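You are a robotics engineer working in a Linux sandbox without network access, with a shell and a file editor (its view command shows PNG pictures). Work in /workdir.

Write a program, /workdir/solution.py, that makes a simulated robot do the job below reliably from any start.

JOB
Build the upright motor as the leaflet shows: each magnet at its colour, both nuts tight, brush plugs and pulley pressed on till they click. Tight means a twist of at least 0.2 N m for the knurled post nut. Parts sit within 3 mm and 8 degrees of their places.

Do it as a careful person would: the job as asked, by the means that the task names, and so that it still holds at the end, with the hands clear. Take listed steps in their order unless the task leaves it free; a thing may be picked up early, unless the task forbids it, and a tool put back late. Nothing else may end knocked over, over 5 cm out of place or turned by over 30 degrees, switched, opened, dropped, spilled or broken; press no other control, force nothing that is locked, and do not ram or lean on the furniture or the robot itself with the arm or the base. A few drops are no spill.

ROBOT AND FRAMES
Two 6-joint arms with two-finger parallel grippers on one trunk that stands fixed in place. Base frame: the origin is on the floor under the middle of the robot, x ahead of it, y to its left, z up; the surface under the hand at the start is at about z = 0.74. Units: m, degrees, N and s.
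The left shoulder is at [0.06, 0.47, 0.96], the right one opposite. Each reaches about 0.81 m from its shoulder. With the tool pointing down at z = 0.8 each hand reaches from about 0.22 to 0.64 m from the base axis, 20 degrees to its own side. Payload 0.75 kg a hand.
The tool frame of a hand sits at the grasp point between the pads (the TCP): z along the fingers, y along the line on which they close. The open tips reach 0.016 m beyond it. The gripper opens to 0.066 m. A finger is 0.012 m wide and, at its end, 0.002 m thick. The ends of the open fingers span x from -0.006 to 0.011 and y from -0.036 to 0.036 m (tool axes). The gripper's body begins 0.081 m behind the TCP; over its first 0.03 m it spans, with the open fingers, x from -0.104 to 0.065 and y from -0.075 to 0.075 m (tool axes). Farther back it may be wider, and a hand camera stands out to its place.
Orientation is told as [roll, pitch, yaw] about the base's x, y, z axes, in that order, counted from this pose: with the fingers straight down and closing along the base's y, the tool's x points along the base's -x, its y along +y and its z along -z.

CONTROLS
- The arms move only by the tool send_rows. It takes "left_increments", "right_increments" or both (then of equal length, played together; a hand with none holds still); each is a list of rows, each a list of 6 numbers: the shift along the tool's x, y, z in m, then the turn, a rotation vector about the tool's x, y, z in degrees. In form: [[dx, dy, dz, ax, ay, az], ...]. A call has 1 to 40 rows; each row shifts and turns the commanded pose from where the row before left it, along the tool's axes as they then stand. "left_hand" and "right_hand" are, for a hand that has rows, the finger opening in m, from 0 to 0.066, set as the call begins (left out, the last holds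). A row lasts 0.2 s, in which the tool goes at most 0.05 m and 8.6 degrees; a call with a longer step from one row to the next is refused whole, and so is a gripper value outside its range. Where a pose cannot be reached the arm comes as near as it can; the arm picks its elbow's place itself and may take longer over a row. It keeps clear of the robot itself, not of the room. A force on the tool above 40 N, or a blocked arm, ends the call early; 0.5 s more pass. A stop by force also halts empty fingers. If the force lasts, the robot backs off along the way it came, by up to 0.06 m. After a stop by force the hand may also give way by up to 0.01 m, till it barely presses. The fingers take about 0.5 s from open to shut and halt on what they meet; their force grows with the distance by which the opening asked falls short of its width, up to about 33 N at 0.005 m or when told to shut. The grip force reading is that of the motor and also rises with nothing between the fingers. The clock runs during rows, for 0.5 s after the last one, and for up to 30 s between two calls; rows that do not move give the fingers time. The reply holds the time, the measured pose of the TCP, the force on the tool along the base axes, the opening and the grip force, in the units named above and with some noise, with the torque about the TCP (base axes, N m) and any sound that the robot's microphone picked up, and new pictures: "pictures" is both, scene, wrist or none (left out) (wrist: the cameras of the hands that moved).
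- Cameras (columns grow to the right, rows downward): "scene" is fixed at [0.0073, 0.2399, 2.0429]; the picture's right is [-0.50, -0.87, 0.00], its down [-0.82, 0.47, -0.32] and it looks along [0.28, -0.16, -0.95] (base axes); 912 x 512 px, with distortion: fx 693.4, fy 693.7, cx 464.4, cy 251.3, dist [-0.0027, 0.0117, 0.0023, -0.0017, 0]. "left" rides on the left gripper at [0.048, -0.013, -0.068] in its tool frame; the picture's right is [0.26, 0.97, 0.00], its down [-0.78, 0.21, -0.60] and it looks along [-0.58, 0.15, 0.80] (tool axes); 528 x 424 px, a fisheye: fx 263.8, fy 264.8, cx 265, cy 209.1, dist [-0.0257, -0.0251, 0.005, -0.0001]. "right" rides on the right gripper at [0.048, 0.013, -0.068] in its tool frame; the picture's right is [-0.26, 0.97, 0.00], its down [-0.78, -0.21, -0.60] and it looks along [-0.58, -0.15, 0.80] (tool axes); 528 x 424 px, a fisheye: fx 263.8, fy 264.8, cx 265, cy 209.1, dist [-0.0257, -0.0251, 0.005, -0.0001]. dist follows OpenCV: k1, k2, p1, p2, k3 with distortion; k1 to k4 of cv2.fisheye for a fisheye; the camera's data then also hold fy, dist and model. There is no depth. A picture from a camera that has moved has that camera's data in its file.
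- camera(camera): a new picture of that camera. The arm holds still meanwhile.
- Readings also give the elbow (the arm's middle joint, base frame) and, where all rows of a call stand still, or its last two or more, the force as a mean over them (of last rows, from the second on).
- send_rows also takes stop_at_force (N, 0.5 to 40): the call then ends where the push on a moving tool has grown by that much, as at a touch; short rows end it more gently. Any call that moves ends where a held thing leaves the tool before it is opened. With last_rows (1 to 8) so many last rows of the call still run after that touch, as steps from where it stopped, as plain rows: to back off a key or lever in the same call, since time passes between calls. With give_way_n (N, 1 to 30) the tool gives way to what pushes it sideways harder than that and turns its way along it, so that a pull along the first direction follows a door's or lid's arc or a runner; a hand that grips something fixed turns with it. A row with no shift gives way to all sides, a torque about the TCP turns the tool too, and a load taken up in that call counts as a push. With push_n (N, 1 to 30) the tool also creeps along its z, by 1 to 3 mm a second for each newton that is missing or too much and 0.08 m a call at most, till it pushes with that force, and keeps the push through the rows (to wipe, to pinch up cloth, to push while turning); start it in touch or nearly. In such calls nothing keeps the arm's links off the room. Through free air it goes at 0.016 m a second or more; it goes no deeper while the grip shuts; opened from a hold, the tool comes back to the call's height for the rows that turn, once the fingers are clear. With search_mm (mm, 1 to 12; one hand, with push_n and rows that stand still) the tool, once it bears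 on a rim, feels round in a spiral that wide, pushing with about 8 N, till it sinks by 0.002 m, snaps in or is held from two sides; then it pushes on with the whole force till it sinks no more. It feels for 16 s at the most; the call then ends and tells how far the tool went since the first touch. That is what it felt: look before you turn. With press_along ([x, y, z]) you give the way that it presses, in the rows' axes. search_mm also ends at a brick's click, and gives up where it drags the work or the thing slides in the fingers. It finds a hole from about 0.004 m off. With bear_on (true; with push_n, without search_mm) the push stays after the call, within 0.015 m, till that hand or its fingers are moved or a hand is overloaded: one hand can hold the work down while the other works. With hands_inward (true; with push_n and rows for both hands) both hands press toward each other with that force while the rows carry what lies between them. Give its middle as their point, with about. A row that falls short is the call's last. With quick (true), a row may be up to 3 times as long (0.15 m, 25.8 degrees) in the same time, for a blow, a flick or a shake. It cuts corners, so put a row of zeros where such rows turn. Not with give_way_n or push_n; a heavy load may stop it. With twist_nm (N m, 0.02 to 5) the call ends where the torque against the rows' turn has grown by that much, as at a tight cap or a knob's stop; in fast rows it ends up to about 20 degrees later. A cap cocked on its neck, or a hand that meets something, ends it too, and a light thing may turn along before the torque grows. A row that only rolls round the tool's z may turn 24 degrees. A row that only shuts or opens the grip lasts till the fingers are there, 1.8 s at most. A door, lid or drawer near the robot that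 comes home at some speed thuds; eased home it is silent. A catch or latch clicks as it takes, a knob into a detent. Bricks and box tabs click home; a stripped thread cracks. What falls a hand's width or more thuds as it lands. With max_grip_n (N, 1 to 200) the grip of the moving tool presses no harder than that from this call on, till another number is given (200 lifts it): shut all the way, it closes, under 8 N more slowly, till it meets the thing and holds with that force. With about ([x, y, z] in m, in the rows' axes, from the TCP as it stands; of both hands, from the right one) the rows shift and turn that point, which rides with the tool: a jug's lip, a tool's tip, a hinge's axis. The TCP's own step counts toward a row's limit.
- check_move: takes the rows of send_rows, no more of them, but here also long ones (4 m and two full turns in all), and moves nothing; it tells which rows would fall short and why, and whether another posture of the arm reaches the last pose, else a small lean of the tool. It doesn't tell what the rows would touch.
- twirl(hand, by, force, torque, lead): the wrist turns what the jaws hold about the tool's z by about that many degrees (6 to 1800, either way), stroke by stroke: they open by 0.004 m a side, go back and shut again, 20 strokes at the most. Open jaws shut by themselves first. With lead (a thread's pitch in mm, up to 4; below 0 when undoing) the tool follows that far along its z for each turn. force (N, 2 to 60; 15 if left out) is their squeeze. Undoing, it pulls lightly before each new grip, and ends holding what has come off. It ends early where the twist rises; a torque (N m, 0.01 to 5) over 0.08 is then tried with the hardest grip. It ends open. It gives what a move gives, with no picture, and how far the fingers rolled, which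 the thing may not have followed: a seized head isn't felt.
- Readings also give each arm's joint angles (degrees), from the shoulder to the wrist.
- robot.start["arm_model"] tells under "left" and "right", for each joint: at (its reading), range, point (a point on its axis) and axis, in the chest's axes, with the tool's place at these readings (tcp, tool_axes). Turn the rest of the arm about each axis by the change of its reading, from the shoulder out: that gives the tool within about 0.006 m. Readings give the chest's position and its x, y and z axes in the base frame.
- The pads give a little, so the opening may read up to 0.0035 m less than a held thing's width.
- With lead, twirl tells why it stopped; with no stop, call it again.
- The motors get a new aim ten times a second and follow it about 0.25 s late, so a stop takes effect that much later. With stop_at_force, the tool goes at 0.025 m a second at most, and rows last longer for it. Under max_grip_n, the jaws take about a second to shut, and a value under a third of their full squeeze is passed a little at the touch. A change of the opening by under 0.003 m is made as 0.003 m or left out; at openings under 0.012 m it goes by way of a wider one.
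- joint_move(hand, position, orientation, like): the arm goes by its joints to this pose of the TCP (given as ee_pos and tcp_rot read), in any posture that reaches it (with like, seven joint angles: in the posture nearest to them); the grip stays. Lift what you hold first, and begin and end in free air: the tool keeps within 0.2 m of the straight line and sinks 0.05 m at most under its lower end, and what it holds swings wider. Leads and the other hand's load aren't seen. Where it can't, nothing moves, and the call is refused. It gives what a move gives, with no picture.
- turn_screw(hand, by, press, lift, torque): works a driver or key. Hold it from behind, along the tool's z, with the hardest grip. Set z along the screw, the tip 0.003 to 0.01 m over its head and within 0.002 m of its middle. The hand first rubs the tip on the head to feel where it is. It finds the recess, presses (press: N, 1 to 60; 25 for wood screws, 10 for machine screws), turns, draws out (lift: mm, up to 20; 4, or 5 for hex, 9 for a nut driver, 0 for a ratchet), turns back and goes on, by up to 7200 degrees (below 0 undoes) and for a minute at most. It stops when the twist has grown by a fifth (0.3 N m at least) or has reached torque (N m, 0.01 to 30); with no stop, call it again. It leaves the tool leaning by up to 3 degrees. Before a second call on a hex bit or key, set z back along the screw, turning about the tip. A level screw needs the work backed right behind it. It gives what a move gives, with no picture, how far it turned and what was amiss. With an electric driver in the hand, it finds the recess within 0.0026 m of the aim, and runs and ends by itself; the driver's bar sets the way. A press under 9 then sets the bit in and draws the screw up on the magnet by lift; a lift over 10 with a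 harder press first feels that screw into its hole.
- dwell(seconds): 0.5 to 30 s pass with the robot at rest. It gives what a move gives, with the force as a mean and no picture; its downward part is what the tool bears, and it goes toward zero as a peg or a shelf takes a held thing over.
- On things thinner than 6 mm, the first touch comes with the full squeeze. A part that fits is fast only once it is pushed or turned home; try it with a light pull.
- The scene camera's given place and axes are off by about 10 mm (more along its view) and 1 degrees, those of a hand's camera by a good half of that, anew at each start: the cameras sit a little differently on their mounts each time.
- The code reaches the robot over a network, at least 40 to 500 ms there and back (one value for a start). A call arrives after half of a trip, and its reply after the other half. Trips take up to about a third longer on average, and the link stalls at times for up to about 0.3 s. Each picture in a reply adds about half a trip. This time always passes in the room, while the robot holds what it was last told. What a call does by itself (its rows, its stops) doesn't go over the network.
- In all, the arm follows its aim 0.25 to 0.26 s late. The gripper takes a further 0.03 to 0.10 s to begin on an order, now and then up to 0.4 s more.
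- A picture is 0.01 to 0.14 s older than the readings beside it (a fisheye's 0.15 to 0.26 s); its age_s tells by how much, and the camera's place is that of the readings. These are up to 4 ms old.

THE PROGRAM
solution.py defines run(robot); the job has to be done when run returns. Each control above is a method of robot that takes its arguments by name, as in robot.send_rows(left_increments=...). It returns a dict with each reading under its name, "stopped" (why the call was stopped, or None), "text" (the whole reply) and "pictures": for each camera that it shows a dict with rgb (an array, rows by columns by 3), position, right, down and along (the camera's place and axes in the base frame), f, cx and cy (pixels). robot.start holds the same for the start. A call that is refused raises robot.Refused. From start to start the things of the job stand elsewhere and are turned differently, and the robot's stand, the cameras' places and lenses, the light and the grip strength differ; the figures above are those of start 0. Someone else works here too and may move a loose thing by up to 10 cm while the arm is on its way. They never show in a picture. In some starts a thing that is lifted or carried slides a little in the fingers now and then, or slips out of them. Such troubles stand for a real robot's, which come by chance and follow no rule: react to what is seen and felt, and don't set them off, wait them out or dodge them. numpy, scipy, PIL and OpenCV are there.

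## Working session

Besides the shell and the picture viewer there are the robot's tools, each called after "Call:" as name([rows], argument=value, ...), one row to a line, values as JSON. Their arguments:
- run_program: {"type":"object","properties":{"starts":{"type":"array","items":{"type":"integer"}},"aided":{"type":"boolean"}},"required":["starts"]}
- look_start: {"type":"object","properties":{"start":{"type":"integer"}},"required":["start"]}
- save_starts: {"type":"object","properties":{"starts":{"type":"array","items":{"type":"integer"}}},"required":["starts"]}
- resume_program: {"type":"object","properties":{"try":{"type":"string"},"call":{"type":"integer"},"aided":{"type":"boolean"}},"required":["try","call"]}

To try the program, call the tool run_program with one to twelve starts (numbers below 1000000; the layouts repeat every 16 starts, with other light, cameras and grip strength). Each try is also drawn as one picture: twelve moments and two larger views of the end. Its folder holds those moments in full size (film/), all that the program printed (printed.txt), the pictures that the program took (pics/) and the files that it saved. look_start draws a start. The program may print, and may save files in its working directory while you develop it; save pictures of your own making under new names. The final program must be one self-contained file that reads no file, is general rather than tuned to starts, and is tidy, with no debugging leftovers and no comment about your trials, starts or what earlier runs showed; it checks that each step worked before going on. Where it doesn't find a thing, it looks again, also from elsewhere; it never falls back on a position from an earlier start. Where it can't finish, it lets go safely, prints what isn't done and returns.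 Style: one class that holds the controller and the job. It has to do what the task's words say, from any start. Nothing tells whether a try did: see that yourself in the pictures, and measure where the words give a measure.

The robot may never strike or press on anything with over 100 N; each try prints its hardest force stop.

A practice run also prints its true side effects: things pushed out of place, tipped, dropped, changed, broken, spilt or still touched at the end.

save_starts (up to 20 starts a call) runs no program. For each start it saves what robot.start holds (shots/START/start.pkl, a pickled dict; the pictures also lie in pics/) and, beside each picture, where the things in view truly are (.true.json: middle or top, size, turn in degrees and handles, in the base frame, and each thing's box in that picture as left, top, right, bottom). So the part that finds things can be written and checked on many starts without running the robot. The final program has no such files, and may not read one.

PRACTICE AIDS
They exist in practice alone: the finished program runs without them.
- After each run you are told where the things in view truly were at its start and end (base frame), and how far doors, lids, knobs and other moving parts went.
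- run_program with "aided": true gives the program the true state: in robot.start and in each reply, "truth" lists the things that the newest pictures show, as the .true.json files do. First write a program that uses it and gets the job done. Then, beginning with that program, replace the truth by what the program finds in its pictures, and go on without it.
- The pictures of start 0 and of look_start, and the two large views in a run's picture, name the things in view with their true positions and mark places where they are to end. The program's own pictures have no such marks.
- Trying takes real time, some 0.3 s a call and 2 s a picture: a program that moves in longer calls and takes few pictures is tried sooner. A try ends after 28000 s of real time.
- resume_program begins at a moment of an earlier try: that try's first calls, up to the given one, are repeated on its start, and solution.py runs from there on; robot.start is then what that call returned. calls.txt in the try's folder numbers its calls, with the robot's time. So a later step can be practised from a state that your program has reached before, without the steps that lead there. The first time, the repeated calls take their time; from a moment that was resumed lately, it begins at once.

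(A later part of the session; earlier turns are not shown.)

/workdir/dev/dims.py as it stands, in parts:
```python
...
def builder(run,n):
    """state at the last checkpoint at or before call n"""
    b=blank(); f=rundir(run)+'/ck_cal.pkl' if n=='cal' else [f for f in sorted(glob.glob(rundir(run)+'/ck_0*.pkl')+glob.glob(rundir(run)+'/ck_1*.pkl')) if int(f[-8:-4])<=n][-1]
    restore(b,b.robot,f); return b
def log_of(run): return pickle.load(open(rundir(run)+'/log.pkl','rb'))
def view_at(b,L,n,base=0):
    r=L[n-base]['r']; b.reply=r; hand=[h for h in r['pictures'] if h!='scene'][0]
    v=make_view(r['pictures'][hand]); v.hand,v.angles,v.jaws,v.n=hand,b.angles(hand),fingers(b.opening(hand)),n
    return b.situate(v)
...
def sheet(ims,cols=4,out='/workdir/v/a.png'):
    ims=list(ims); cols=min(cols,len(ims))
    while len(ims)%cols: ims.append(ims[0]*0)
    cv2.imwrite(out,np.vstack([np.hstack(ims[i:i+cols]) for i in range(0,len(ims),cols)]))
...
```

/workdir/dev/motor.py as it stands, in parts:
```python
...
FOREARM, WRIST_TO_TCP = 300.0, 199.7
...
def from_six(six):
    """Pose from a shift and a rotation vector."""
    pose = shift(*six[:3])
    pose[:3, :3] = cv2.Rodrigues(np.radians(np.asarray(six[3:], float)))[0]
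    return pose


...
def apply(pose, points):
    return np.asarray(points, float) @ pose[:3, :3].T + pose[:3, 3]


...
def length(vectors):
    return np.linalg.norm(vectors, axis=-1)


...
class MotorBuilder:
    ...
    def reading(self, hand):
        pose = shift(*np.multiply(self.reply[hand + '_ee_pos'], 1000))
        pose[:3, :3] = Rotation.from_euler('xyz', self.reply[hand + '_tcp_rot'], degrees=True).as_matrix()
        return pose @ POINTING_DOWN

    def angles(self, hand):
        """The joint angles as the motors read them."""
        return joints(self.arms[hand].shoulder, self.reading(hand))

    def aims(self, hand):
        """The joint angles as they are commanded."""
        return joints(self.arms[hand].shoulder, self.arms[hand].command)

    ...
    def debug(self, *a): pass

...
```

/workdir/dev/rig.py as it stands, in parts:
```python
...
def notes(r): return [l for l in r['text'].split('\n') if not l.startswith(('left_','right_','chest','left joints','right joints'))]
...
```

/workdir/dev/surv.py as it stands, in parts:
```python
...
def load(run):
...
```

View /workdir/runs/042_start121/film.png

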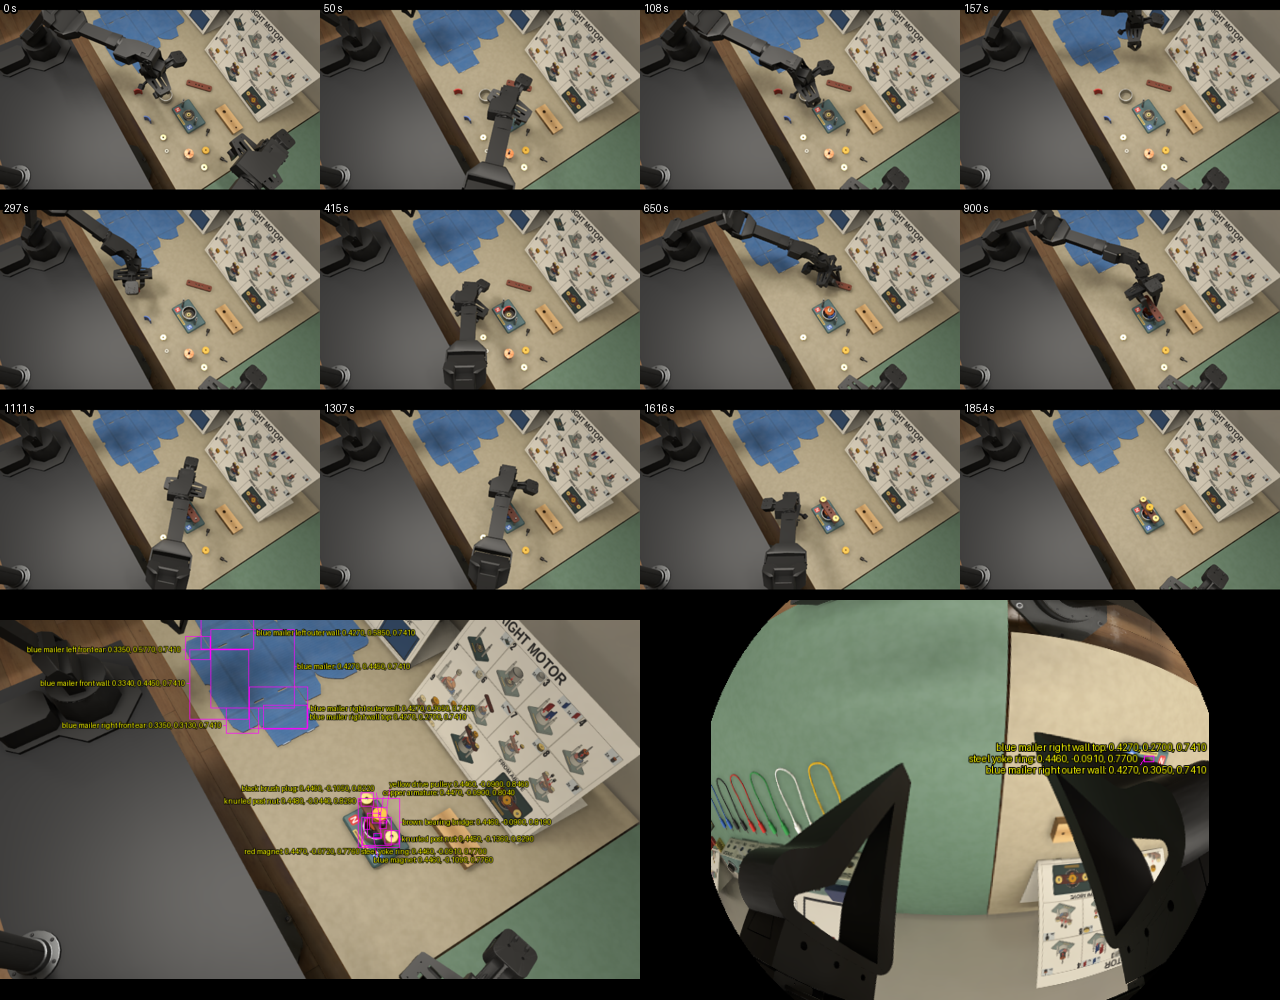

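```bash
cd /workdir && W=230 dev/g 042_start121 600 700 'DONE'; W=150 dev/g 042_start121 195 345 'route|shut|held|host|peck|lower|MISHAP|placed|foot|DONE' | cut -c1-135
```

```text
612 DONE left plug t=1695 [('black bru', [446, -76, 822], -107.0, 0), ('black bru', [468, -315, 746], -63.0, 90), ('motor foo', [446, -90, 786], -92.0, 0)]
640 DONE right plug t=1763 [('black bru', [446, -76, 822], -107.0, 0), ('black bru', [446, -105, 822], -91.0, 0), ('motor foo', [446, -90, 786], -92.0, 0)]
677 DONE pulley t=1844 [('yellow dr', [446, -90, 846], 28.0, 0), ('motor foo', [446, -90, 786], -92.0, 0)]
198 held sup 0.72 n 74 [0.18 0.17 0. 0.02 -0. -0.03] loose [0.18 0.16 -0.02] slide -0.0 False
198 foot sup 0.86 n 314 [-0.31 -0.5 0.04 0.02 0.02 -0.01]
198 host sup 0.71 n 220 armature [0.09 0.09 -0.07 -0.04 0.41 0.]
202 held sup 0.76 n 75 [0.01 0.02 0. 0.02 -0. -0.03] loose [0.01 0.04 -0.25] slide -0.0 False
202 foot sup 0.85 n 323 [0.05 0.01 0.12 -0.01 -0. 0.02]
202 host sup 0.74 n 210 armature [0.14 0.03 -0.06 -0.27 0.36 0.]
205 peck 112.5 [0. 0.] [0.83 -0.49 -5.96] [1.0, 1.1, 1.6] 13.5
206 lower 102.5 [0.16 -1.16 -0.84] [1.6, 0.0, 2.1]
208 peck 99.5 [0. 0.] [0.82 -0.33 -2.75] [1.1, 0.2, 1.8] 13.5
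209 lower 63.3 [0.65 0.51 2.34] [1.1, 2.0, 8.1]
212 foot sup 0.82 n 297 [0.27 0.02 0.01 0.01 -0. -0.05]
212 placed sup 0.92 n 83 [-0.78 0.39 1.52 0.41 -2.91 -0.]
212 DONE collar t=604 [('white thr', [450, -89, 810], -134.0, 0), ('motor foo', [450, -90, 786], -90.0, 0)]
212 route bridge [('l', 3.8), ('l', 4.8)] 35.0 35.0 28
223 shut 27.3 33.1 [-5.2, 5.3, 2.7]
225 held sup 0.83 n 210 [0.03 -0.04 0. -0. 0.01 -0.07] loose [0.06 0.11 1.21] slide -0.0 False
228 held sup 0.87 n 210 [-0.03 -0.07 0. -0.04 0.01 -0.02] loose [-0.01 0.05 0.42] slide -0.0 False
228 foot sup 0.87 n 11 [-0.13 -0.84 0.01 -0. -0. -0.12]
228 host sup 0.63 n 14 armature [0. -0. -0. -0.31 0.19 0.]
230 held sup 0.82 n 210 [0. -0.02 0. -0.03 0.01 -0.01] loose [0.03 0.1 0.22] slide -0.0 False
230 foot sup 0.88 n 15 [-0.01 -0.68 -0.01 -0. -0. -0.43]
230 host sup 0.87 n 22 armature [0. -0. -0.01 -0.32 0.06 0.]
232 peck 112.51 [0. 0.] [0.46 -0.82 1.17] [3.2, -3.4, 1.5] 27.3
233 peck 112.51 [0. 0.3] [0.3 0.33 0.1] [2.8, -2.8, 1.1] 27.3
234 peck 112.51 [-0.3 0.3] [0.71 -0.21 1.01] [2.6, -3.9, 1.4] 27.3
239 held sup 0.90 n 210 [-0.08 0.01 0. -0.09 0.3 0.01] loose [-0.05 0.13 0.12] slide -0.0 True
239 foot sup 0.88 n 10 [-0.33 -1.03 -0.01 -0. -0. -0.02]
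239 host sup 0.71 n 23 armature [0. 0.01 -0. -0.24 0.03 0.]
245 held sup 0.85 n 210 [-0.02 -0.04 0. 0.12 0.12 -0.02] loose [0. 0.09 0.11] slide -0.0 True
245 foot sup 0.91 n 17 [0.33 -0.7 -0.01 -0. -0. -0.38]
245 host sup 0.79 n 23 armature [0.01 -0.01 -0.01 -0.31 0.27 0.]
247 peck 112.51 [0. 0.] [-0.54 -1.7 1.17] [2.1, -1.8, 1.1] 27.3
248 peck 112.51 [0. 0.6] [-0.57 0.38 -0.29] [2.7, -2.8, 1.6] 27.3
249 peck 112.51 [0.3 0.6] [-0.04 -0.16 1.12] [1.9, -0.8, 2.3] 27.3
253 held sup 0.91 n 210 [0.08 0.04 0. -0.31 -0.23 0.01] loose [0.1 0.16 -0.05] slide 0.0 True
253 foot sup 0.85 n 10 [-0.28 -0.94 -0.01 -0. 0. -0.08]
253 host sup 0.74 n 15 armature [0.01 -0.01 -0.01 -0.37 0.17 -0.]
259 held sup 0.85 n 210 [-0.02 -0.01 0. 0.15 0.05 -0.02] loose [0.01 0.13 0.1] slide -0.0 True
259 foot sup 0.94 n 16 [0.09 -0.84 -0.02 -0. -0. -0.5]
259 host sup 0.71 n 26 armature [0. 0.01 0. -0.24 0.22 -0.]
261 peck 112.51 [0. 0.] [0.07 -0.63 0.88] [3.6, -4.4, 0.3] 27.3
262 peck 112.51 [0. 1.2] [-0.45 -0.7 1.75] [3.9, -3.0, 1.2] 27.0
263 peck 112.51 [0. 1.8] [0.06 1.28 3.56] [3.1, -3.4, 2.2] 27.0
264 peck 112.51 [0.6 -2.4] [1.33 -0.51 3.39] [3.0, -2.5, 1.6] 27.0
268 held sup 0.85 n 210 [-0.29 -0.23 0. -0.98 -0.51 -0.14] loose [-0.22 0.18 2.41] slide -0.0 True
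268 foot sup 0.89 n 9 [-0.37 -1.01 0. -0. -0. -0.06]
268 host sup 0.74 n 13 armature [0. 0. -0. -0.34 0.24 -0.]
274 held sup 0.89 n 210 [-0.01 -0.11 0. 1.1 0.09 0.23] loose [0.06 0.31 1.54] slide -0.0 True
274 foot sup 0.98 n 17 [-0.09 -0.83 0.01 -0. -0. -0.21]
274 host sup 0.88 n 25 armature [-0. 0.01 0. 0. 0.26 -0.]
276 peck 112.51 [0. 0.] [0.14 -0.88 1.58] [3.0, -3.1, 1.6] 27.0
277 peck 112.51 [-0.3 1.5] [-0.46 0.14 2.71] [2.0, -1.9, 2.2] 27.0
278 peck 112.51 [0. 2.4] [0.23 1.04 3.57] [1.1, -1.3, 1.8] 27.0
279 peck 112.51 [0.6 -2.7] [0.68 -0.11 -0.73] [3.0, -3.0, 1.9] 27.0
279 MISHAP the bridge does not go in
281 held sup 0.85 n 252 [-0.04 0.13 -0. 0.3 0.22 -0.11] loose [0.04 0.6 1.94] slide -0.0 True
282 stopped  5 (left hand): the held thing left the tool
283 MISHAP the bridge is not between the fingers any more
292 route bridge [('l', 3.3), ('l', 5.9)] 40.0 40.0 28
299 shut 27.3 33.7 [-5.2, 4.9, 3.5]
301 held sup 0.82 n 200 [-0.9 -0.22 0. 0. -0.04 -0.61] loose [-0.85 0.01 1.79] slide 0.0 False
305 held sup 0.85 n 201 [0.01 -0.01 -0. 0.21 -0.05 -0.53] loose [0.06 0.21 0.86] slide -0.0 False
305 foot sup 0.93 n 48 [0.46 -0.61 0.07 -0.01 0.01 -0.24]
305 host sup 0.60 n 109 armature [0.05 0. -0.04 -1.34 1.03 -0.]
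309 held sup 0.85 n 201 [0. 0.01 0. 0.1 -0.05 -0.27] loose [0.05 0.23 0.44] slide -0.0 False
309 foot sup 0.84 n 70 [0.57 -1.09 0.07 -0.01 0.01 -0.21]
309 host sup 0.59 n 46 armature [0.01 0.02 -0.03 -3.96 0.69 -0.]
312 held sup 0.89 n 201 [-0. -0.01 -0. 0.11 -0.04 -0.28] loose [0.05 0.23 0.31] slide -0.0 False
312 foot sup 0.88 n 65 [-0.36 0.56 -0.02 0. -0. -0.03]
312 host sup 0.66 n 47 armature [0.02 -0.03 0.06 5.82 0.16 0.]
316 peck 112.55 [0. 0.] [2.8 2.15 1.85] [1.6, -0.8, 3.9] 27.3
317 peck 112.55 [0. 0.] [0.95 0.91 1.87] [1.1, 0.1, 3.8] 27.3
318 peck 112.55 [-0.3 -0.9] [-0.19 -0.63 1.98] [1.6, -1.0, 3.3] 27.3
322 held sup 0.86 n 224 [-0.1 -0.04 0. 0.37 -0.13 -0.67] loose [-0.04 0.15 0.03] slide 0.0 True
322 foot sup 0.95 n 31 [0.52 -0.68 -0.06 0.01 -0.01 -0.16]
322 host sup 0.57 n 77 armature [-0.01 0. -0.05 -1.6 0.57 0.]
326 held sup 0.87 n 224 [0.03 0.02 0. 0.01 0.05 -0.11] loose [0.09 0.2 -0.04] slide -0.0 True
326 foot sup 0.94 n 34 [0.3 -0.78 -0.06 0.01 -0.01 -0.06]
326 host sup 0.59 n 117 armature [0.03 -0.03 0.07 5.22 0.49 0.]
328 peck 112.55 [0. 0.] [0.37 -1.24 0.86] [2.4, -3.5, 1.0] 27.3
329 peck 112.55 [0. 1.5] [0.96 -0.43 1.47] [6.8, -6.8, 3.1] 27.3
330 peck 112.55 [-0.3 2.1] [-0.14 1.46 1.11] [3.5, -4.5, 1.9] 27.3
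332 held sup 0.86 n 224 [-0.01 -0. 0. -0.02 0.07 0.15] loose [0.05 0.19 0.05] slide -0.0 True
332 foot sup 0.94 n 32 [0.27 -0.68 -0.04 0.01 -0.01 -0.23]
332 host sup 0.57 n 99 armature [0. -0.01 -0.02 -1.26 0.46 -0.]
338 held sup 0.87 n 224 [-0.01 -0.02 0. 0.01 0.01 0.05] loose [0.05 0.17 0.] slide -0.0 True
338 foot sup 0.93 n 33 [0.38 -0.55 -0.06 0.01 -0.01 -0.11]
338 host sup 0.67 n 102 armature [0.02 -0. -0.03 -1.25 0.44 -0.]
342 held sup 0.87 n 224 [-0.04 0.03 -0. -0.02 0.11 0.01] loose [0.02 0.22 0.] slide -0.0 True
342 foot sup 0.88 n 72 [0.08 -0.11 0.04 -0. 0. -0.11]
342 host sup 0.66 n 67 armature [0.01 0.01 -0. -2.01 0.5 0.]
344 peck 112.6 [0. 0.] [0.2 -1.49 0.99] [1.6, -2.0, 2.4] 27.3
345 peck 112.6 [0. 1.5] [0.22 -0.15 2.03] [0.8, -1.6, 2.9] 27.3
```

```bash
cd /workdir && W=150 dev/g 042_start114 125 185 'route|shut|held|spotted|rest|MISHAP|placed|DONE|set down' | cut -c1-150
```

```text
127 placed sup 0.77 n 70 [0. -0.03 -0.07 -0.34 -0.08 3.09]
127 DONE blue magnet t=329 [('red magne', [450, 129, 776], 90.0, 0), ('blue magn', [450, 91, 776], -86.0, 0), ('motor foo', [450, 110, 786], -90.0, 0)
127 route armature [('l', 2.9), ('l', 2.3)] 30.0 30.0 36
129 rest sup 0.74 n 305 armature [-0.96 -1.06 0.27 0. -0. 0.]
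132 rest sup 0.74 n 333 armature [-0.12 0.09 0.3 0. 0. 0.]
135 shut 35.2 33.7 [-4.7, 7.9, 1.9]
137 held sup 0.82 n 325 [-0.67 0.23 -0. 0.05 -0.01 -0.22] loose [-0.7 0.28 0.26] slide 0.0 False
138 stopped  9 (left hand): the held thing left the tool
139 MISHAP the armature is not between the fingers any more
150 spotted sup 0.74 n 799 armature 0.73 [-30.8 -211.23 47.87] 0.0
150 route armature [('l', 3.1), ('l', 1.7)] 30.0 30.0 36
154 rest sup 0.88 n 148 armature [1.61 0.87 -0.2 0. 0. -0.]
157 rest sup 0.90 n 161 armature [-0.1 0.09 -0.29 0. 0. -0.]
159 shut 35.2 32.7 [0.5, -0.9, 3.0]
161 held sup 0.83 n 184 [0.04 0.08 0. 0.6 0.01 0.07] loose [0.07 0. -0.4] slide 0.0 False
166 held sup 0.84 n 186 [0.01 -0.03 0. 0.22 0. 0.03] loose [0.04 -0.12 -0.29] slide 0.0 False
168 held sup 0.83 n 187 [-0.02 -0.03 0. 0.08 0. 0.01] loose [0.02 -0.12 -0.09] slide 0.0 False
179 placed sup 0.89 n 158 [0.28 -0.13 -0.34 -0.28 0. -0.]
179 DONE armature t=484 [('copper ar', [450, 110, 804], -71.0, 0), ('motor foo', [450, 110, 786], -90.0, 0)]
179 route collar [('l', 0.0), ('l', 0.5)] 0.0 0.02 15
182 rest sup 0.87 n 98 collar [-0.09 0.57 -0.41 -0. 0. -0.]
184 rest sup 0.82 n 103 collar [0.05 -0.51 0.64 0. -0. 0.]
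```

```bash
cd /workdir && cat > /tmp/t.py <<'EOF'
from dims import *
run='042_start121'; L=log_of(run)
for n in (202,212,228,230,232,239,245,253,259,268,274,281,305,312,326,342,346,350,355,360):
    T={t['name'].split()[-1]:t for t in L[n]['r'].get('truth',[])}
    print(n,*[(k,(np.array(T[k]['centre'])*1e3).round(1).tolist(),T[k].get('tilt')) for k in ('armature','bridge','foot') if k in T])
ims=[]
for n in (230,259,309,342):
    b=builder(run,n); v=view_at(b,L,n); ims.append(cv2.resize(v.lens['rgb'][::-1,::-1,::-1],None,fx=1.1,fy=1.1))
sheet(ims,2)
EOF
./py /tmp/t.py; W=150 dev/g 042_start121 345 385 'route|shut|held|host|peck|lower|MISHAP|placed|foot|DONE' | cut -c1-135 | head -24
```

```text
202 ('armature', [450.0, -90.0, 804.0], 0) ('bridge', [572.0, 7.0, 744.0], 0) ('foot', [450.0, -90.0, 786.0], 0)
212 ('armature', [450.0, -90.0, 804.0], 0) ('bridge', [572.0, 7.0, 744.0], 0) ('foot', [450.0, -90.0, 786.0], 0)
228 ('armature', [450.0, -90.0, 804.0], 0) ('bridge', [451.0, -91.0, 868.0], 0) ('foot', [450.0, -90.0, 786.0], 0)
230 ('armature', [450.0, -90.0, 804.0], 0) ('bridge', [451.0, -90.0, 863.0], 0) ('foot', [450.0, -90.0, 786.0], 0)
232 ('armature', [450.0, -90.0, 804.0], 0) ('bridge', [451.0, -91.0, 857.0], 0) ('foot', [450.0, -90.0, 786.0], 0)
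239 ('armature', [450.0, -90.0, 804.0], 0) ('bridge', [451.0, -89.0, 867.0], 1) ('foot', [450.0, -90.0, 786.0], 0)
245 ('armature', [450.0, -90.0, 804.0], 0) ('bridge', [450.0, -90.0, 862.0], 0) ('foot', [450.0, -90.0, 786.0], 0)
253 ('armature', [450.0, -90.0, 804.0], 0) ('bridge', [450.0, -90.0, 866.0], 1) ('foot', [450.0, -90.0, 786.0], 0)
259 ('armature', [450.0, -90.0, 804.0], 0) ('bridge', [450.0, -89.0, 861.0], 1) ('foot', [450.0, -90.0, 786.0], 0)
268 ('armature', [450.0, -90.0, 804.0], 0) ('bridge', [450.0, -90.0, 867.0], 1) ('foot', [450.0, -90.0, 786.0], 0)
274 ('armature', [450.0, -90.0, 804.0], 0) ('bridge', [449.0, -90.0, 857.0], 1) ('foot', [450.0, -90.0, 786.0], 0)
281 ('armature', [450.0, -90.0, 804.0], 0) ('bridge', [573.0, 3.0, 774.0], 0) ('foot', [450.0, -90.0, 786.0], 0)
305 ('armature', [450.0, -90.0, 804.0], 0) ('bridge', [450.0, -92.0, 869.0], 1) ('foot', [450.0, -90.0, 786.0], 0)
312 ('armature', [450.0, -90.0, 804.0], 0) ('bridge', [452.0, -90.0, 863.0], 1) ('foot', [450.0, -90.0, 786.0], 0)
326 ('armature', [450.0, -90.0, 804.0], 0) ('bridge', [451.0, -102.0, 862.0], 2) ('foot', [450.0, -90.0, 786.0], 0)
342 ('armature', [450.0, -90.0, 804.0], 0) ('bridge', [451.0, -89.0, 861.0], 2) ('foot', [450.0, -90.0, 786.0], 0)
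346 ('armature', [450.0, -91.0, 804.0], 0) ('bridge', [450.0, -86.0, 857.0], 3) ('foot', [450.0, -90.0, 786.0], 0)
350 ('armature', [450.0, -90.0, 804.0], 0) ('bridge', [451.0, -89.0, 878.0], 3) ('foot', [450.0, -90.0, 786.0], 0)
355 ('armature', [450.0, -90.0, 804.0], 0) ('bridge', [452.0, -88.0, 862.0], 3) ('foot', [450.0, -90.0, 786.0], 0)
360 ('armature', [450.0, -90.0, 804.0], 1) ('bridge', [451.0, -88.0, 852.0], 2) ('foot', [450.0, -90.0, 786.0], 0)
345 peck 112.6 [0. 1.5] [0.22 -0.15 2.03] [0.8, -1.6, 2.9] 27.3
346 peck 112.6 [0. 2.7] [-0.77 2.45 1.26] [-4.9, 5.2, 4.3] 27.3
347 peck 112.6 [-0.3 -2.7] [2.16 -0.62 1.29] [1.6, -1.1, 3.4] 27.3
352 held sup 0.86 n 224 [0.01 -0.02 0. 0.04 0.07 -0.04] loose [0.07 0.16 -0.03] slide -0.0 True
352 foot sup 0.87 n 61 [0.2 -0.1 -0.05 0. -0. -0.03]
352 host sup 0.53 n 95 armature [0. 0.02 0.01 -1.92 0.47 0.]
358 held sup 0.86 n 224 [0. 0.03 -0. -0.04 -0.02 0.02] loose [0.06 0.22 0.] slide -0.0 True
358 foot sup 0.84 n 76 [-0.09 0.02 0.03 0. -0. 0.17]
358 host sup 0.57 n 59 armature [0.01 0.01 -0. -2.11 0.62 0.]
360 peck 112.58 [0. 0.] [0.42 0.59 -3.8] [0.3, -0.7, 2.5] 27.3
361 lower 102.58 [0.3 2.51 -1.71] [-7.6, 8.3, 1.6]
364 peck 99.58 [0. 0.] [1.46 -1.97 1.45] [-0.5, 0.0, 5.2] 27.3
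365 peck 99.58 [0. 0.3] [-0.47 1.15 -4.58] [1.3, -0.9, 2.6] 27.3
366 lower 95.08 [-0.7 1.05 -0.98] [-0.3, 1.5, 2.3]
368 peck 92.08 [0. 0.] [0.04 -0.77 0.46] [-1.9, 3.5, 6.2] 27.3
369 peck 92.08 [0. 0.9] [-1.73 -0.01 -0.29] [-0.5, 4.5, 8.3] 27.3
370 peck 92.08 [0. 0.9] [-1.85 0.18 -0.69] [-0.4, 2.6, 9.3] 27.3
371 peck 92.08 [0.3 0.9] [-1.18 -0.53 0.05] [0.1, 2.0, 9.9] 27.3
372 peck 92.08 [0.3 0.9] [-2.25 0.5 -5.75] [-1.7, 2.2, 4.8] 27.3
373 lower 72.08 [-0.38 -0.15 3.73] [-8.0, 11.1, 8.5]
376 foot sup 0.84 n 144 [-2.11 0.25 0.17 0. 0.02 -1.74]
376 placed sup 0.85 n 197 [-0.85 -0.08 -0.16 1.13 -0.08 0.75]
376 DONE bridge t=1028 [('brown bea', [448, -91, 819], -91.0, 0), ('motor foo', [448, -90, 786], -92.0, 0)]
376 route left nut [('r', 0.5), ('r', 0.7)] 5.0 4.98 24.2
```

View /workdir/v/a.png

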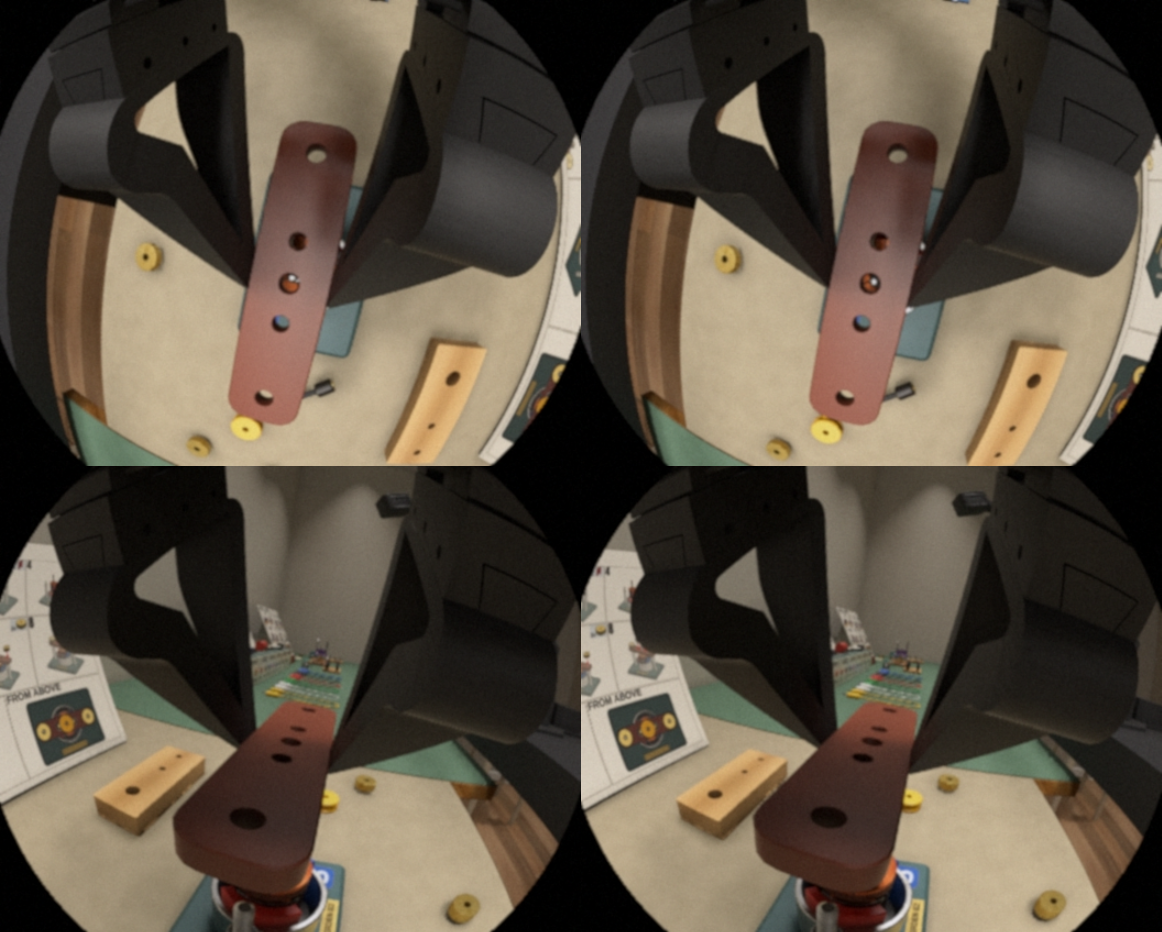

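```bash
cd /workdir && cat > /tmp/t.py <<'EOF'
from dims import *
run='042_start121'; L=log_of(run); b=builder(run,212); h='left'; a=b.arms[h]
for n in range(213,280):
    l=L[n]; b.reply=l['r']
    if h+'_increments' in l['kw']:
        for row in l['kw'][h+'_increments']: a.command=a.command@from_six(np.array(row)*[1e3,1e3,1e3,1,1,1])
        if l['r']['stopped']: a.command=b.reading(h)
    if n in range(226,237) or n in range(258,266):
        T={t['name'].split()[-1]:t for t in l['r'].get('truth',[])}
        print(n,len(l['kw'].get(h+'_increments',[])),'cmd-read',(a.command[:3,3]-b.reading(h)[:3,3]).round(1),'z',b.reading(h)[2,3].round(1),'dq',(b.aims(h)-b.angles(h)).round(1),l['r'][h+'_wrist_force'],T['bridge']['centre'] if 'bridge' in T else '',[x[:80] for x in notes(l['r']) if 'time' not in x and x.strip()][:1])
print(b.angles(h).round(),length(apply(b.reading(h),[0,0,-WRIST_TO_TCP])-a.shoulder))
EOF
./py /tmp/t.py;  W=150 dev/g 042_start121 226 266 'dry|unsett'
```

```text
226 26 cmd-read [-2.3 -1.6 -2.6] z 893.7 dq [-0.2 -0.5  1.5 -0.4 -1.3  0.6] [-2.7, 3.0, 0.2] [0.453, -0.089, 0.876] []
227 9 cmd-read [-3.  -0.7 -0.6] z 884.9 dq [-0.3 -0.6  1.3 -0.  -0.8  0.4] [3.3, -4.3, -0.3] [0.452, -0.091, 0.868] []
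228 1 cmd-read [-3.  -0.7 -0.5] z 884.8 dq [-0.3 -0.6  1.3 -0.  -0.8  0.3] [3.6, -2.3, 0.0] [0.451, -0.091, 0.868] []
229 9 cmd-read [-3.4 -0.6 -0.2] z 880.0 dq [-0.3 -0.7  1.3  0.1 -0.7  0.3] [4.8, -5.0, 1.1] [0.451, -0.09, 0.863] []
230 1 cmd-read [-3.3 -0.6 -0.1] z 879.9 dq [-0.3 -0.8  1.5  0.2 -0.8  0.3] [5.5, -4.7, 1.1] [0.451, -0.09, 0.863] []
231 9 cmd-read [-2.5 -1.   2. ] z 877.8 dq [-0.3 -0.7  0.9  0.3 -0.6  0.1] [6.4, -6.2, 0.0] [0.45, -0.09, 0.86] []
232 9 cmd-read [-3.1 -0.2 -4.7] z 874.2 dq [-0.3 -0.1  1.   0.2 -0.6  0.2] [3.2, -3.4, 1.5] [0.451, -0.091, 0.857] []
233 9 cmd-read [-3.2 -0.5 -4. ] z 873.2 dq [-0.3 -0.2  1.1 -0.1 -0.7  0.4] [2.8, -2.8, 1.1] [0.451, -0.09, 0.856] []
234 9 cmd-read [-3.9  0.  -5.4] z 874.1 dq [-0.3 -0.3  1.6 -0.2 -0.9  0.6] [2.6, -3.9, 1.4] [0.451, -0.09, 0.857] []
235 6 cmd-read [ 0.7 -0.5  2.3] z 888.8 dq [-0.  -0.4  0.5 -0.  -0.6 -0.2] [0.9, -0.5, -0.1] [0.45, -0.09, 0.871] []
236 9 cmd-read [-0.7  0.9 -2.8] z 891.4 dq [-0.  -0.5  1.5 -0.1 -1.   0.4] [3.7, -4.0, 0.8] [0.452, -0.091, 0.874] []
258 9 cmd-read [-2.4 -2.1  6.1] z 878.3 dq [-0.3 -0.8  0.5 -0.1 -0.3  0.2] [6.4, -6.5, -0.2] [0.45, -0.089, 0.861] []
259 1 cmd-read [-2.3 -2.1  6.1] z 878.3 dq [-0.3 -0.8  0.5 -0.1 -0.3  0.2] [5.7, -5.1, 0.0] [0.45, -0.089, 0.861] []
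260 9 cmd-read [-2.7 -1.6  3.9] z 880.5 dq [-0.3 -0.8  1.  -0.1 -0.6  0.3] [6.8, -6.8, -0.7] [0.45, -0.09, 0.863] []
261 9 cmd-read [-2.7 -1.  -2.6] z 873.9 dq [-0.2 -0.1  0.7 -0.1 -0.4  0.3] [3.6, -4.4, 0.3] [0.451, -0.091, 0.857] []
262 9 cmd-read [-2.2  0.3 -3.7] z 874.8 dq [-0.2 -0.2  0.9  0.1 -0.5 -0. ] [3.9, -3.0, 1.2] [0.45, -0.091, 0.855] []
263 9 cmd-read [-2.3  0.1 -6. ] z 876.7 dq [-0.1 -0.1  1.3 -0.3 -1.   0.5] [3.1, -3.4, 2.2] [0.45, -0.089, 0.857] []
264 9 cmd-read [-3.2 -0.6 -6.2] z 876.4 dq [-0.2 -0.1  1.4 -0.5 -1.   0.6] [3.0, -2.5, 1.6] [0.452, -0.091, 0.857] []
265 6 cmd-read [ 1.  -0.1 -1.1] z 892.3 dq [ 0.  -0.   0.3 -0.1 -0.6 -0.1] [-4.7, 5.6, -0.4] [0.449, -0.09, 0.873] []
[ -48.   56.   43.  -29.   56. -128.] 583.5685121259788
231 dry [-0.26 0.31 4.66]
244 unsettled [0.25 -0.36 -0.78 0.12 0.26 0.06]
246 dry [0.9 -0.81 9.43]
258 unsettled [-1.11 0.2 0.24 -0.06 -0.06 -0.03]
260 dry [0.22 0.26 7.38]
```

```bash
cd /workdir && cat dev/pecks.py | head -40; cat > dev/pecks2.py <<'EOF'
"""per part and mouth: pecks needed; success against estimated offset"""
import re,glob,sys,numpy as np,collections
D=collections.defaultdict(list); N=collections.defaultdict(list)
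for f in sorted(glob.glob('/workdir/runs/0[34]*/debug.txt')):
    if f.split('/')[3][:3] not in sys.argv[1:]: continue
    name=None; cnt=collections.Counter(); lean=0
    for l in open(f):
        w=l.split()
        if w[1]=='route': name=re.match(r'\d+ route ([a-z ]+) \[',l)[1].split()[-1]; lean=float(w[-2])
        if w[1]=='peck':
            z=round(float(w[2])); v=[np.array(x.replace(',',' ').split(),float) for x in re.findall(r'\[([^\]]*)\]',l)]
            D[name,z//3].append((np.hypot(*v[1][:2]),v[1][2]<-2.3)); cnt[name,z//3]+=1
            if v[1][2]<-2.3: N[name,z//3].append(f'{cnt[name,z//3]}'+(f'({lean:.0f})' if cnt[name,z//3]>5 else '')); cnt[name,z//3]=0
for k in D:
    d=np.array(D[k]); print(k[0],k[1]*3,'|',*[f'{d[m,1].mean():.2f}/{m.sum()}' if m.any() else '-' for a,z in ((0,.6),(.6,1.1),(1.1,1.6),(1.6,2.2),(2.2,9)) for m in [(d[:,0]>=a)&(d[:,0]<z)]],'|',*N[k])
EOF
./py dev/pecks2.py 035 038 040 042
```

```text
"""pecks.py RUNS: pecks needed per part and mouth"""
import sys,glob,re,collections
T=collections.defaultdict(list)
for p in sys.argv[1].split(','):
  for d in sorted(glob.glob(f'/workdir/runs/{p}*/debug.txt')):
    part=None; cnt=collections.Counter()
    for l in open(d):
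        w=l.split()
        if len(w)<3: continue
        if w[1]=='route': part=' '.join(l.split('[')[0].split()[2:]).replace('left ','').replace('right ','').replace('red ','').replace('blue ','')
        if w[1]=='peck':
            k=(part,min((22.6,42.4,45.8,83,92,99.5,112.5),key=lambda h:abs(h-float(w[2])))); cnt[k]+=1
            z=float(re.findall(r'\[([^\]]*)\]',l)[1].split()[2])
            if z<-2.3: T[k].append(cnt.pop(k))
        if w[1] in('DONE','MISHAP'):
            for k,v in cnt.items(): T[k].append(f'({v})')
            cnt.clear()
for k,v in T.items(): print(k,*v)
ring 21 | 1.00/4 0.92/13 0.80/5 0.50/2 - | 1 1 1 1 1 1 1 1 1 1 1 1 1 2 1 3 1 1 1 1 1
magnet 45 | 1.00/8 1.00/31 1.00/9 1.00/1 - | 1 1 1 1 1 1 1 1 1 1 1 1 1 1 1 1 1 1 1 1 1 1 1 1 1 1 1 1 1 1 1 1 1 1 1 1 1 1 1 1 1 1 1 1 1 1 1 1 1
armature 42 | 0.93/15 0.80/15 0.71/7 0.67/3 0.25/4 | 1 1 1 1 1 1 1 1 1 1 1 1 1 2 1 1 1 1 1 1 1 1 1 1 9(20) 1 1 1 2 1 1 1 1 1
armature 21 | 0.19/21 0.10/30 0.45/20 0.25/12 0.36/14 | 2 7(20) 6(0) 2 1 3 1 3 1 2 7(25) 2 12(0) 1 6(0) 2 19(20) 2 2 2 3 7(5) 2 2
collar 111 | 0.92/12 0.73/11 0.75/4 1.00/2 - | 1 6(20) 1 1 1 1 1 1 1 1 1 1 1 1 1 1 1 1 1 1 1 1 1 1
collar 99 | 1.00/11 1.00/12 1.00/1 - - | 1 1 1 1 1 1 1 1 1 1 1 1 1 1 1 1 1 1 1 1 1 1 1 1
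bridge 111 | 0.72/18 0.54/26 0.33/12 0.50/2 0.00/3 | 1 1 1 1 1 1 1 1 1 1 1 1 1 1 1 5 1 1 1 1 1 1 1 2 1 1 1 1 1 1 25(40) 1
bridge 99 | 0.53/19 0.45/20 0.21/14 0.14/7 0.00/9 | 1 21(15) 1 1 1 2 1 1 2 1 1 6(20) 1 17(30) 2 1 1 1 1 1 2 2 1
bridge 90 | 0.93/14 0.90/10 0.00/1 0.00/2 1.00/1 | 1 1 1 1 1 1 1 1 1 1 2 1 1 1 1 1 1 1 1 1 1 5 1
nut 90 | 0.87/23 0.80/15 0.50/2 0.20/5 0.10/10 | 1 1 1 1 1 1 1 1 1 1 1 1 1 1 1 1 1 1 1 1 1 1 1 1 1 1 17(10) 2 2 1 3 1 1 1 1
plug 81 | 0.74/19 0.52/29 0.19/21 0.30/10 0.21/14 | 4 12(40) 1 1 1 2 1 1 1 2 24(40) 1 1 1 1 1 2 3 1 1 1 1 1 1 1 2 1 3 1 1 4 1 1 2 1 1 2 4 2
pulley 111 | 0.59/22 0.16/31 0.00/19 0.00/13 0.25/12 | 15(10) 2 1 1 13(5) 3 25(20) 1 1 1 17(10) 1 1 3 2 2 2 1 1 3 1
ring 24 | - 1.00/2 1.00/1 - - | 1 1 1
plug 84 | - 1.00/2 - 1.00/1 - | 1 1 1
nut 93 | 0.69/13 0.75/4 0.00/1 0.00/2 - | 4 2 1 1 1 1 1 1 5 1 1 1
```

```bash
cd /workdir && cat > dev/tails.py <<'EOF'
"""tails.py PART RUNS: the pecks of the long insertions"""
import re,glob,sys,numpy as np,collections
for f in sorted(glob.glob('/workdir/runs/0[3-9]*/debug.txt')):
    if f.split('/')[3][:3] not in sys.argv[3:]: continue
    name=None; seq=[]
    for l in open(f):
        w=l.split()
        if w[1]=='route': name=re.match(r'\d+ route ([a-z ]+) \[',l)[1].split()[-1]; lean=float(w[-2]); hand=re.findall(r"\('(.)'",l)[0]
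        if name!=sys.argv[1]: continue
        if w[1]=='held' and seq and seq[-1]!='|': seq.append('|')
        if w[1]=='peck' and abs(float(w[2])-float(sys.argv[2]))<2.5:
            v=[np.array(x.replace(',',' ').split(),float) for x in re.findall(r'\[([^\]]*)\]',l)]
            if not seq: first=w[0]
            seq.append('%.1f,%.1f,%.1f'%tuple(v[1]))
            if v[1][2]<-2.3:
                if len(seq)>5: print(f.split('/')[3],first,hand,lean,*seq)
                seq=[]
EOF
./py dev/tails.py pulley 112.5 035 038 040 042
```

```text
035_start43 522 l 9.99 1.4,-1.7,0.4 0.1,-0.8,0.5 -1.8,-0.6,-0.1 -0.6,-0.6,0.5 | 1.2,-2.2,0.6 -0.2,-0.7,0.6 -2.0,0.8,-1.9 -1.4,0.4,-1.4 1.6,-0.8,0.4 | 1.2,-1.7,0.5 -0.3,0.0,-1.5 -1.2,0.8,-2.0 -0.1,-0.4,-1.4 0.5,-0.9,-0.5 -0.4,0.1,-3.1
035_start56 516 r 5.0 0.1,1.4,0.6 -0.2,-0.3,0.3 0.6,0.7,0.5 0.1,-0.2,0.4 | 1.1,0.2,0.6 1.0,-0.3,0.4 0.8,-0.7,0.3 -1.1,-0.5,-0.2 -0.6,-0.4,0.2 | 1.9,0.5,0.3 0.3,0.5,-0.0 -1.2,-1.4,-1.7 -1.8,-1.5,-5.7
038_start26 537 r 19.99 0.5,2.0,0.4 1.3,0.6,0.5 0.5,-0.3,0.4 -1.1,-2.3,0.2 | 0.6,1.2,0.3 0.3,0.6,0.5 -0.5,-0.5,0.3 -1.0,-1.2,0.3 1.0,-0.6,0.5 | 1.1,2.2,0.5 -0.5,0.6,0.3 -0.8,0.1,0.3 -0.2,-0.4,0.4 0.1,0.6,0.4 -1.5,-2.4,0.1 2.2,0.4,0.6 | 2.0,0.6,0.6 -0.0,0.1,0.4 -0.5,-0.9,0.2 0.8,1.1,0.2 -1.4,-2.5,0.3 -0.9,1.1,0.4 0.5,0.5,0.2 | 0.7,0.6,-0.7 -0.1,-0.5,-4.1
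038_start77 601 l 9.94 1.1,-1.3,-0.8 0.3,-1.2,-0.8 -0.3,-0.5,-0.8 -1.1,-0.2,-1.0 | 1.2,-2.1,-0.9 -0.2,0.6,-0.7 1.4,-0.3,-0.9 0.8,-0.3,-1.0 -0.8,-0.4,-0.8 | 1.4,-2.1,-0.9 1.1,-0.3,-0.8 -0.9,0.2,-0.8 0.4,0.7,-0.8 0.2,-0.8,-0.9 -2.0,0.6,-1.0 -0.9,1.5,-0.8 | -0.4,0.4,-9.5
```

```bash
cd /workdir && cat > dev/peckbias.py <<'EOF'
"""blocked pecks: estimated against true offset, radial and tangential"""
from dims import *
import re,collections
out=[]
for d in sorted(glob.glob('/workdir/runs/0[3-9]*')):
    if d.split('/')[3][:3] not in sys.argv[1:]: continue
    lines=open(d+'/debug.txt').read().split('\n'); L=None; name=None; k=0; dry=None
    for l in lines:
        w=l.split()
        if len(w)<3: continue
        if w[1]=='route': name=re.match(r'\d+ route ([a-z ]+) \[',l)[1]; lean=float(w[-2]); hand=re.findall(r"\('(.)'",l)[0]
        if w[1]=='dry': k=0; dry=(int(w[0]),np.array(re.findall(r'\[([^\]]*)\]',l)[0].split(),float))
        if w[1]=='peck' and name.split()[-1] in('pulley','bridge','collar','armature'):
            v=[np.array(x.replace(',',' ').split(),float) for x in re.findall(r'\[([^\]]*)\]',l)]; k+=1
            if L is None: L=pickle.load(open(d+'/log.pkl','rb'))
            def tr(n):
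                T={t['name'].split()[-1]:np.array(t['centre'])*1e3 for t in L[n]['r'].get('truth',[]) if 'centre' in t}
                return (T[name]-T['foot'],T['foot']) if name in T and 'foot' in T else (np.full(3,np.nan),None)
            t,foot=tr(int(w[0]))
            if foot is None: continue
            r=foot[:2]-[60,470 if hand=='l' else -470]; r/=length(r); R=np.array([r,[-r[1],r[0]]])
            out.append((d.split('/')[3],name,round(float(w[2])),k,v[1][2],*R@v[1][:2],*R@t[:2],*R@dry[1][:2],*R@tr(dry[0])[0][:2],*R@v[0],lean))
    del L
pickle.dump(out,open('/workdir/v/peckbias.pkl','wb'))
EOF
./py dev/peckbias.py 035 038 040 042 && cat > /tmp/t.py <<'EOF'
import pickle,numpy as np
np.set_printoptions(precision=2,suppress=True,linewidth=200)
O=pickle.load(open('/workdir/v/peckbias.pkl','rb'))
for name,z in (('pulley',112),('bridge',112),('bridge',99),('armature',23),('collar',112)):
    A=np.array([o[3:] for o in O if o[1]==name and abs(o[2]-z)<2.5])
    for tag,m in (('first blocked',(A[:,0]==1)&(A[:,1]>-2.3)),('first in',(A[:,0]==1)&(A[:,1]<-2.3)),('later blocked',(A[:,0]>1)&(A[:,1]>-2.3)),('later in',(A[:,0]>1)&(A[:,1]<-2.3))):
        if m.any(): print(name,z,tag,m.sum(),'est',A[m,2:4].mean(0),A[m,2:4].std(0),'true',A[m,4:6].mean(0),A[m,4:6].std(0),'dry est',A[m,6:8].mean(0),A[m,6:8].std(0),'true',np.nanmean(A[m,8:10],0))
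EOF
./py /tmp/t.py
```

```text
pulley 112 first blocked 21 est [ 1.63 -0.14] [0.6  0.69] true [ 2.9  -0.98] [2.98 1.39] dry est [-0.09  0.02] [0.69 0.56] true [ 1.41 -0.8 ]
pulley 112 first in 11 est [-0.02  0.36] [0.36 0.31] true [0.67 0.19] [0.63 0.76] dry est [-0.08  0.36] [0.41 0.5 ] true [0.44 0.35]
pulley 112 later blocked 55 est [-0.19 -0.19] [1.07 0.62] true [ 1.51 -1.21] [3.89 1.16] dry est [-0.15 -0.06] [0.61 0.54] true [ 1.73 -1.21]
pulley 112 later in 10 est [-0.93  0.06] [1.1  0.38] true [ 0.22 -0.11] [0.83 0.59] dry est [-0.07 -0.  ] [0.7  0.54] true [ 0.96 -0.4 ]
bridge 112 first blocked 10 est [ 0.82 -0.14] [0.41 1.31] true [ 3.07 -1.37] [3.63 2.14] dry est [-0.24  0.47] [1.42 2.04] true [ 1.86 -0.93]
bridge 112 first in 30 est [ 0.31 -0.19] [0.5  0.56] true [ 0.01 -0.03] [1.19 1.01] dry est [-0.11 -0.1 ] [0.66 0.44] true [-0.45  0.08]
bridge 112 later blocked 19 est [-0.03  0.35] [0.94 0.58] true [ 2.05 -0.84] [4.03 2.87] dry est [-0.25  0.47] [1.48 2.08] true [ 1.85 -0.78]
bridge 112 later in 2 est [0.19 0.04] [0.3  0.43] true [0.6  0.02] [0.03 0.8 ] dry est [0.21 0.  ] [0.26 0.49] true [ 0.63 -0.77]
bridge 99 first blocked 15 est [ 2.28 -0.12] [0.75 0.81] true [1.67 0.01] [1.33 1.14] dry est [-0.32 -0.14] [0.49 0.62] true [-0.81  0.21]
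bridge 99 first in 17 est [ 0.26 -0.05] [0.39 0.43] true [ 0.19 -0.06] [0.64 0.66] dry est [-0.42 -0.39] [0.55 0.5 ] true [-0.48 -0.19]
bridge 99 later blocked 31 est [ 0.11 -0.01] [0.75 0.64] true [-0.98  0.54] [0.89 0.66] dry est [-0.27 -0.02] [0.36 0.54] true [-1.33  0.71]
bridge 99 later in 6 est [-0.86  0.34] [0.78 0.47] true [-0.36 -0.32] [0.55 0.89] dry est [-0.27 -0.17] [0.66 0.73] true [ 0.12 -0.47]
armature 23 first blocked 27 est [ 1.48 -0.06] [0.71 0.68] true [0.88 0.14] [0.8  0.76] dry est [-0.32 -0.08] [0.43 0.67] true [-0.48 -0.03]
armature 23 first in 7 est [-0.2  -0.25] [0.57 0.43] true [-0.9   0.14] [1.01 0.75] dry est [-0.11 -0.15] [0.61 0.41] true [-1.11 -0.03]
armature 23 later blocked 46 est [ 0.15 -0.07] [0.7  0.68] true [-0.45 -0.1 ] [0.89 0.68] dry est [-0.29 -0.19] [0.46 0.58] true [-0.4  -0.07]
armature 23 later in 17 est [-1.55  0.05] [0.81 0.83] true [-1.54  0.05] [0.9  0.68] dry est [-0.34  0.  ] [0.42 0.73] true [-0.52  0.02]
collar 112 first blocked 2 est [0.83 0.83] [0.12 0.33] true [1.53 0.39] [0.15 0.69] dry est [0.06 0.91] [0.21 0.26] true [0.84 0.54]
collar 112 first in 23 est [0.27 0.05] [0.34 0.66] true [0.26 0.11] [0.7  0.86] dry est [ 0.08 -0.09] [0.36 0.6 ] true [-0.04 -0.02]
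collar 112 later blocked 3 est [-0.15 -0.64] [0.22 0.11] true [ 0.54 -0.84] [0. 0.] dry est [0.13 1.  ] [0.19 0.25] true [0.84 0.54]
collar 112 later in 1 est [-1.5  1.2] [0. 0.] true [-0.54  0.84] [0. 0.] dry est [-0.14  0.65] [0. 0.] true [0.84 0.54]
```

```bash
cd /workdir && cat > /tmp/t.py <<'EOF'
import pickle,numpy as np,collections,glob,re
np.set_printoptions(precision=1,suppress=True,linewidth=200)
O=pickle.load(open('/workdir/v/peckbias.pkl','rb'))
G=collections.defaultdict(list)
for o in O:
    if o[1] in('pulley','bridge') and o[2]>110 and o[4]>-2.3: G[o[0],o[1]].append(np.array(o[7:9])-o[5:7])
for k,v in G.items(): print(k,len(v),np.mean(v,0),np.std(v,0))
for d in sorted(glob.glob('/workdir/runs/04[02]*')+glob.glob('/workdir/runs/038*')):
    H=[]
    for l in open(d+'/debug.txt'):
        w=l.split()
        if w[1:3]==['DONE','bridge']: H.append('||')
        if w[1]=='host' and w[6]=='armature' and float(w[3])>.6 and float(w[5])>40:
            v=np.array(re.findall(r'\[([^\]]*)\]',l)[0].split(),float); H.append('%.1f'%np.hypot(*v[3:5]))
    L=pickle.load(open(d+'/log.pkl','rb'))
    T=collections.Counter(t.get('tilt') for l in L for t in l['r'].get('truth',[]) if 'armature' in t['name'] and 'centre' in t and abs(t['centre'][2]-.804)<.0011)
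    print(d[-12:],dict(T),*H[:16]); del L
EOF
./py /tmp/t.py
```

```text
('035_start43', 'pulley') 14 [ 2.6 -0.6] [1.  0.5]
('035_start48', 'pulley') 1 [ 0.7 -0.1] [0. 0.]
('035_start56', 'pulley') 12 [ 3.6 -1.5] [0.4 0.4]
('038_start23', 'pulley') 2 [2.2 1. ] [0.2 0.2]
('038_start26', 'pulley') 24 [ 4.6 -0.3] [1.  0.5]
('038_start77', 'bridge') 4 [ 1.3 -0.9] [0.3 0.2]
('038_start77', 'pulley') 16 [-4.8 -2.4] [0.3 0.3]
('040_start105', 'bridge') 1 [0.  0.5] [0. 0.]
('040_start96', 'pulley') 2 [ 0.9 -0.3] [0.  0.1]
('040_start99', 'pulley') 1 [-0.8  0.5] [0. 0.]
('042_start113', 'pulley') 1 [0.5 0.3] [0. 0.]
('042_start114', 'pulley') 1 [ 1.5 -0.7] [0. 0.]
('042_start121', 'bridge') 24 [ 2.4 -1.3] [4.2 3. ]
('042_start121', 'pulley') 2 [-0.6 -1.8] [0.2 0.2]
/038_start23 {2: 1, 0: 522, 1: 5} 0.4 0.4 || 1.2 1.8
/038_start26 {2: 1, 0: 471} 0.1 0.1 || 3.5 2.9 3.2 2.9 3.2 3.5 3.6 3.2 3.3 3.9 0.1 0.6
/038_start31 {1: 4, 0: 404, 2: 1} 0.3 0.4 0.7 1.0 || 0.4 0.5
/038_start46 {2: 2, 0: 335, 1: 7} 0.2 0.2 || 0.6 0.7
/038_start60 {1: 1, 0: 414} 0.3 0.1 || 0.2 0.2
/038_start77 {2: 3, 0: 482, 1: 20} 0.2 0.1 || 2.4 2.5 1.2
040_start100 {3: 1, 0: 359, 2: 4, 1: 7} 0.3 0.5 || 0.2 0.2
040_start101 {0: 402, 1: 6} 0.2 0.2 0.6 0.7 0.6 ||
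040_start103 {3: 1, 0: 563, 1: 19, 5: 1} 0.3 0.4 ||
040_start105 {3: 1, 0: 570, 1: 1} 0.5 0.5 ||
/040_start96 {2: 3, 3: 2, 0: 382, 1: 4} 0.2 0.2 0.2 0.1 || 0.4 0.5
/040_start99 {2: 3, 0: 438} 0.3 0.1 0.6 0.6 0.8 || 0.1 0.1
042_start113 {2: 2, 0: 365, 1: 3} 0.2 0.2 0.2 0.3 || 0.2 0.3
042_start114 {1: 8, 0: 370} 0.5 0.3 1.4 0.7 1.0 ||
042_start118 {4: 2, 0: 368, 1: 3} 0.2 0.2 || 0.2 0.3
042_start120 {3: 1, 0: 414, 2: 1, 1: 4} 0.2 0.4 || 0.3 0.5
042_start121 {2: 2, 0: 482, 1: 14} 0.4 0.5 5.8 1.3 2.1 || 0.7
042_start123 {2: 1, 0: 369, 1: 5} 0.3 0.2 0.4 0.8 || 0.5 0.3
```

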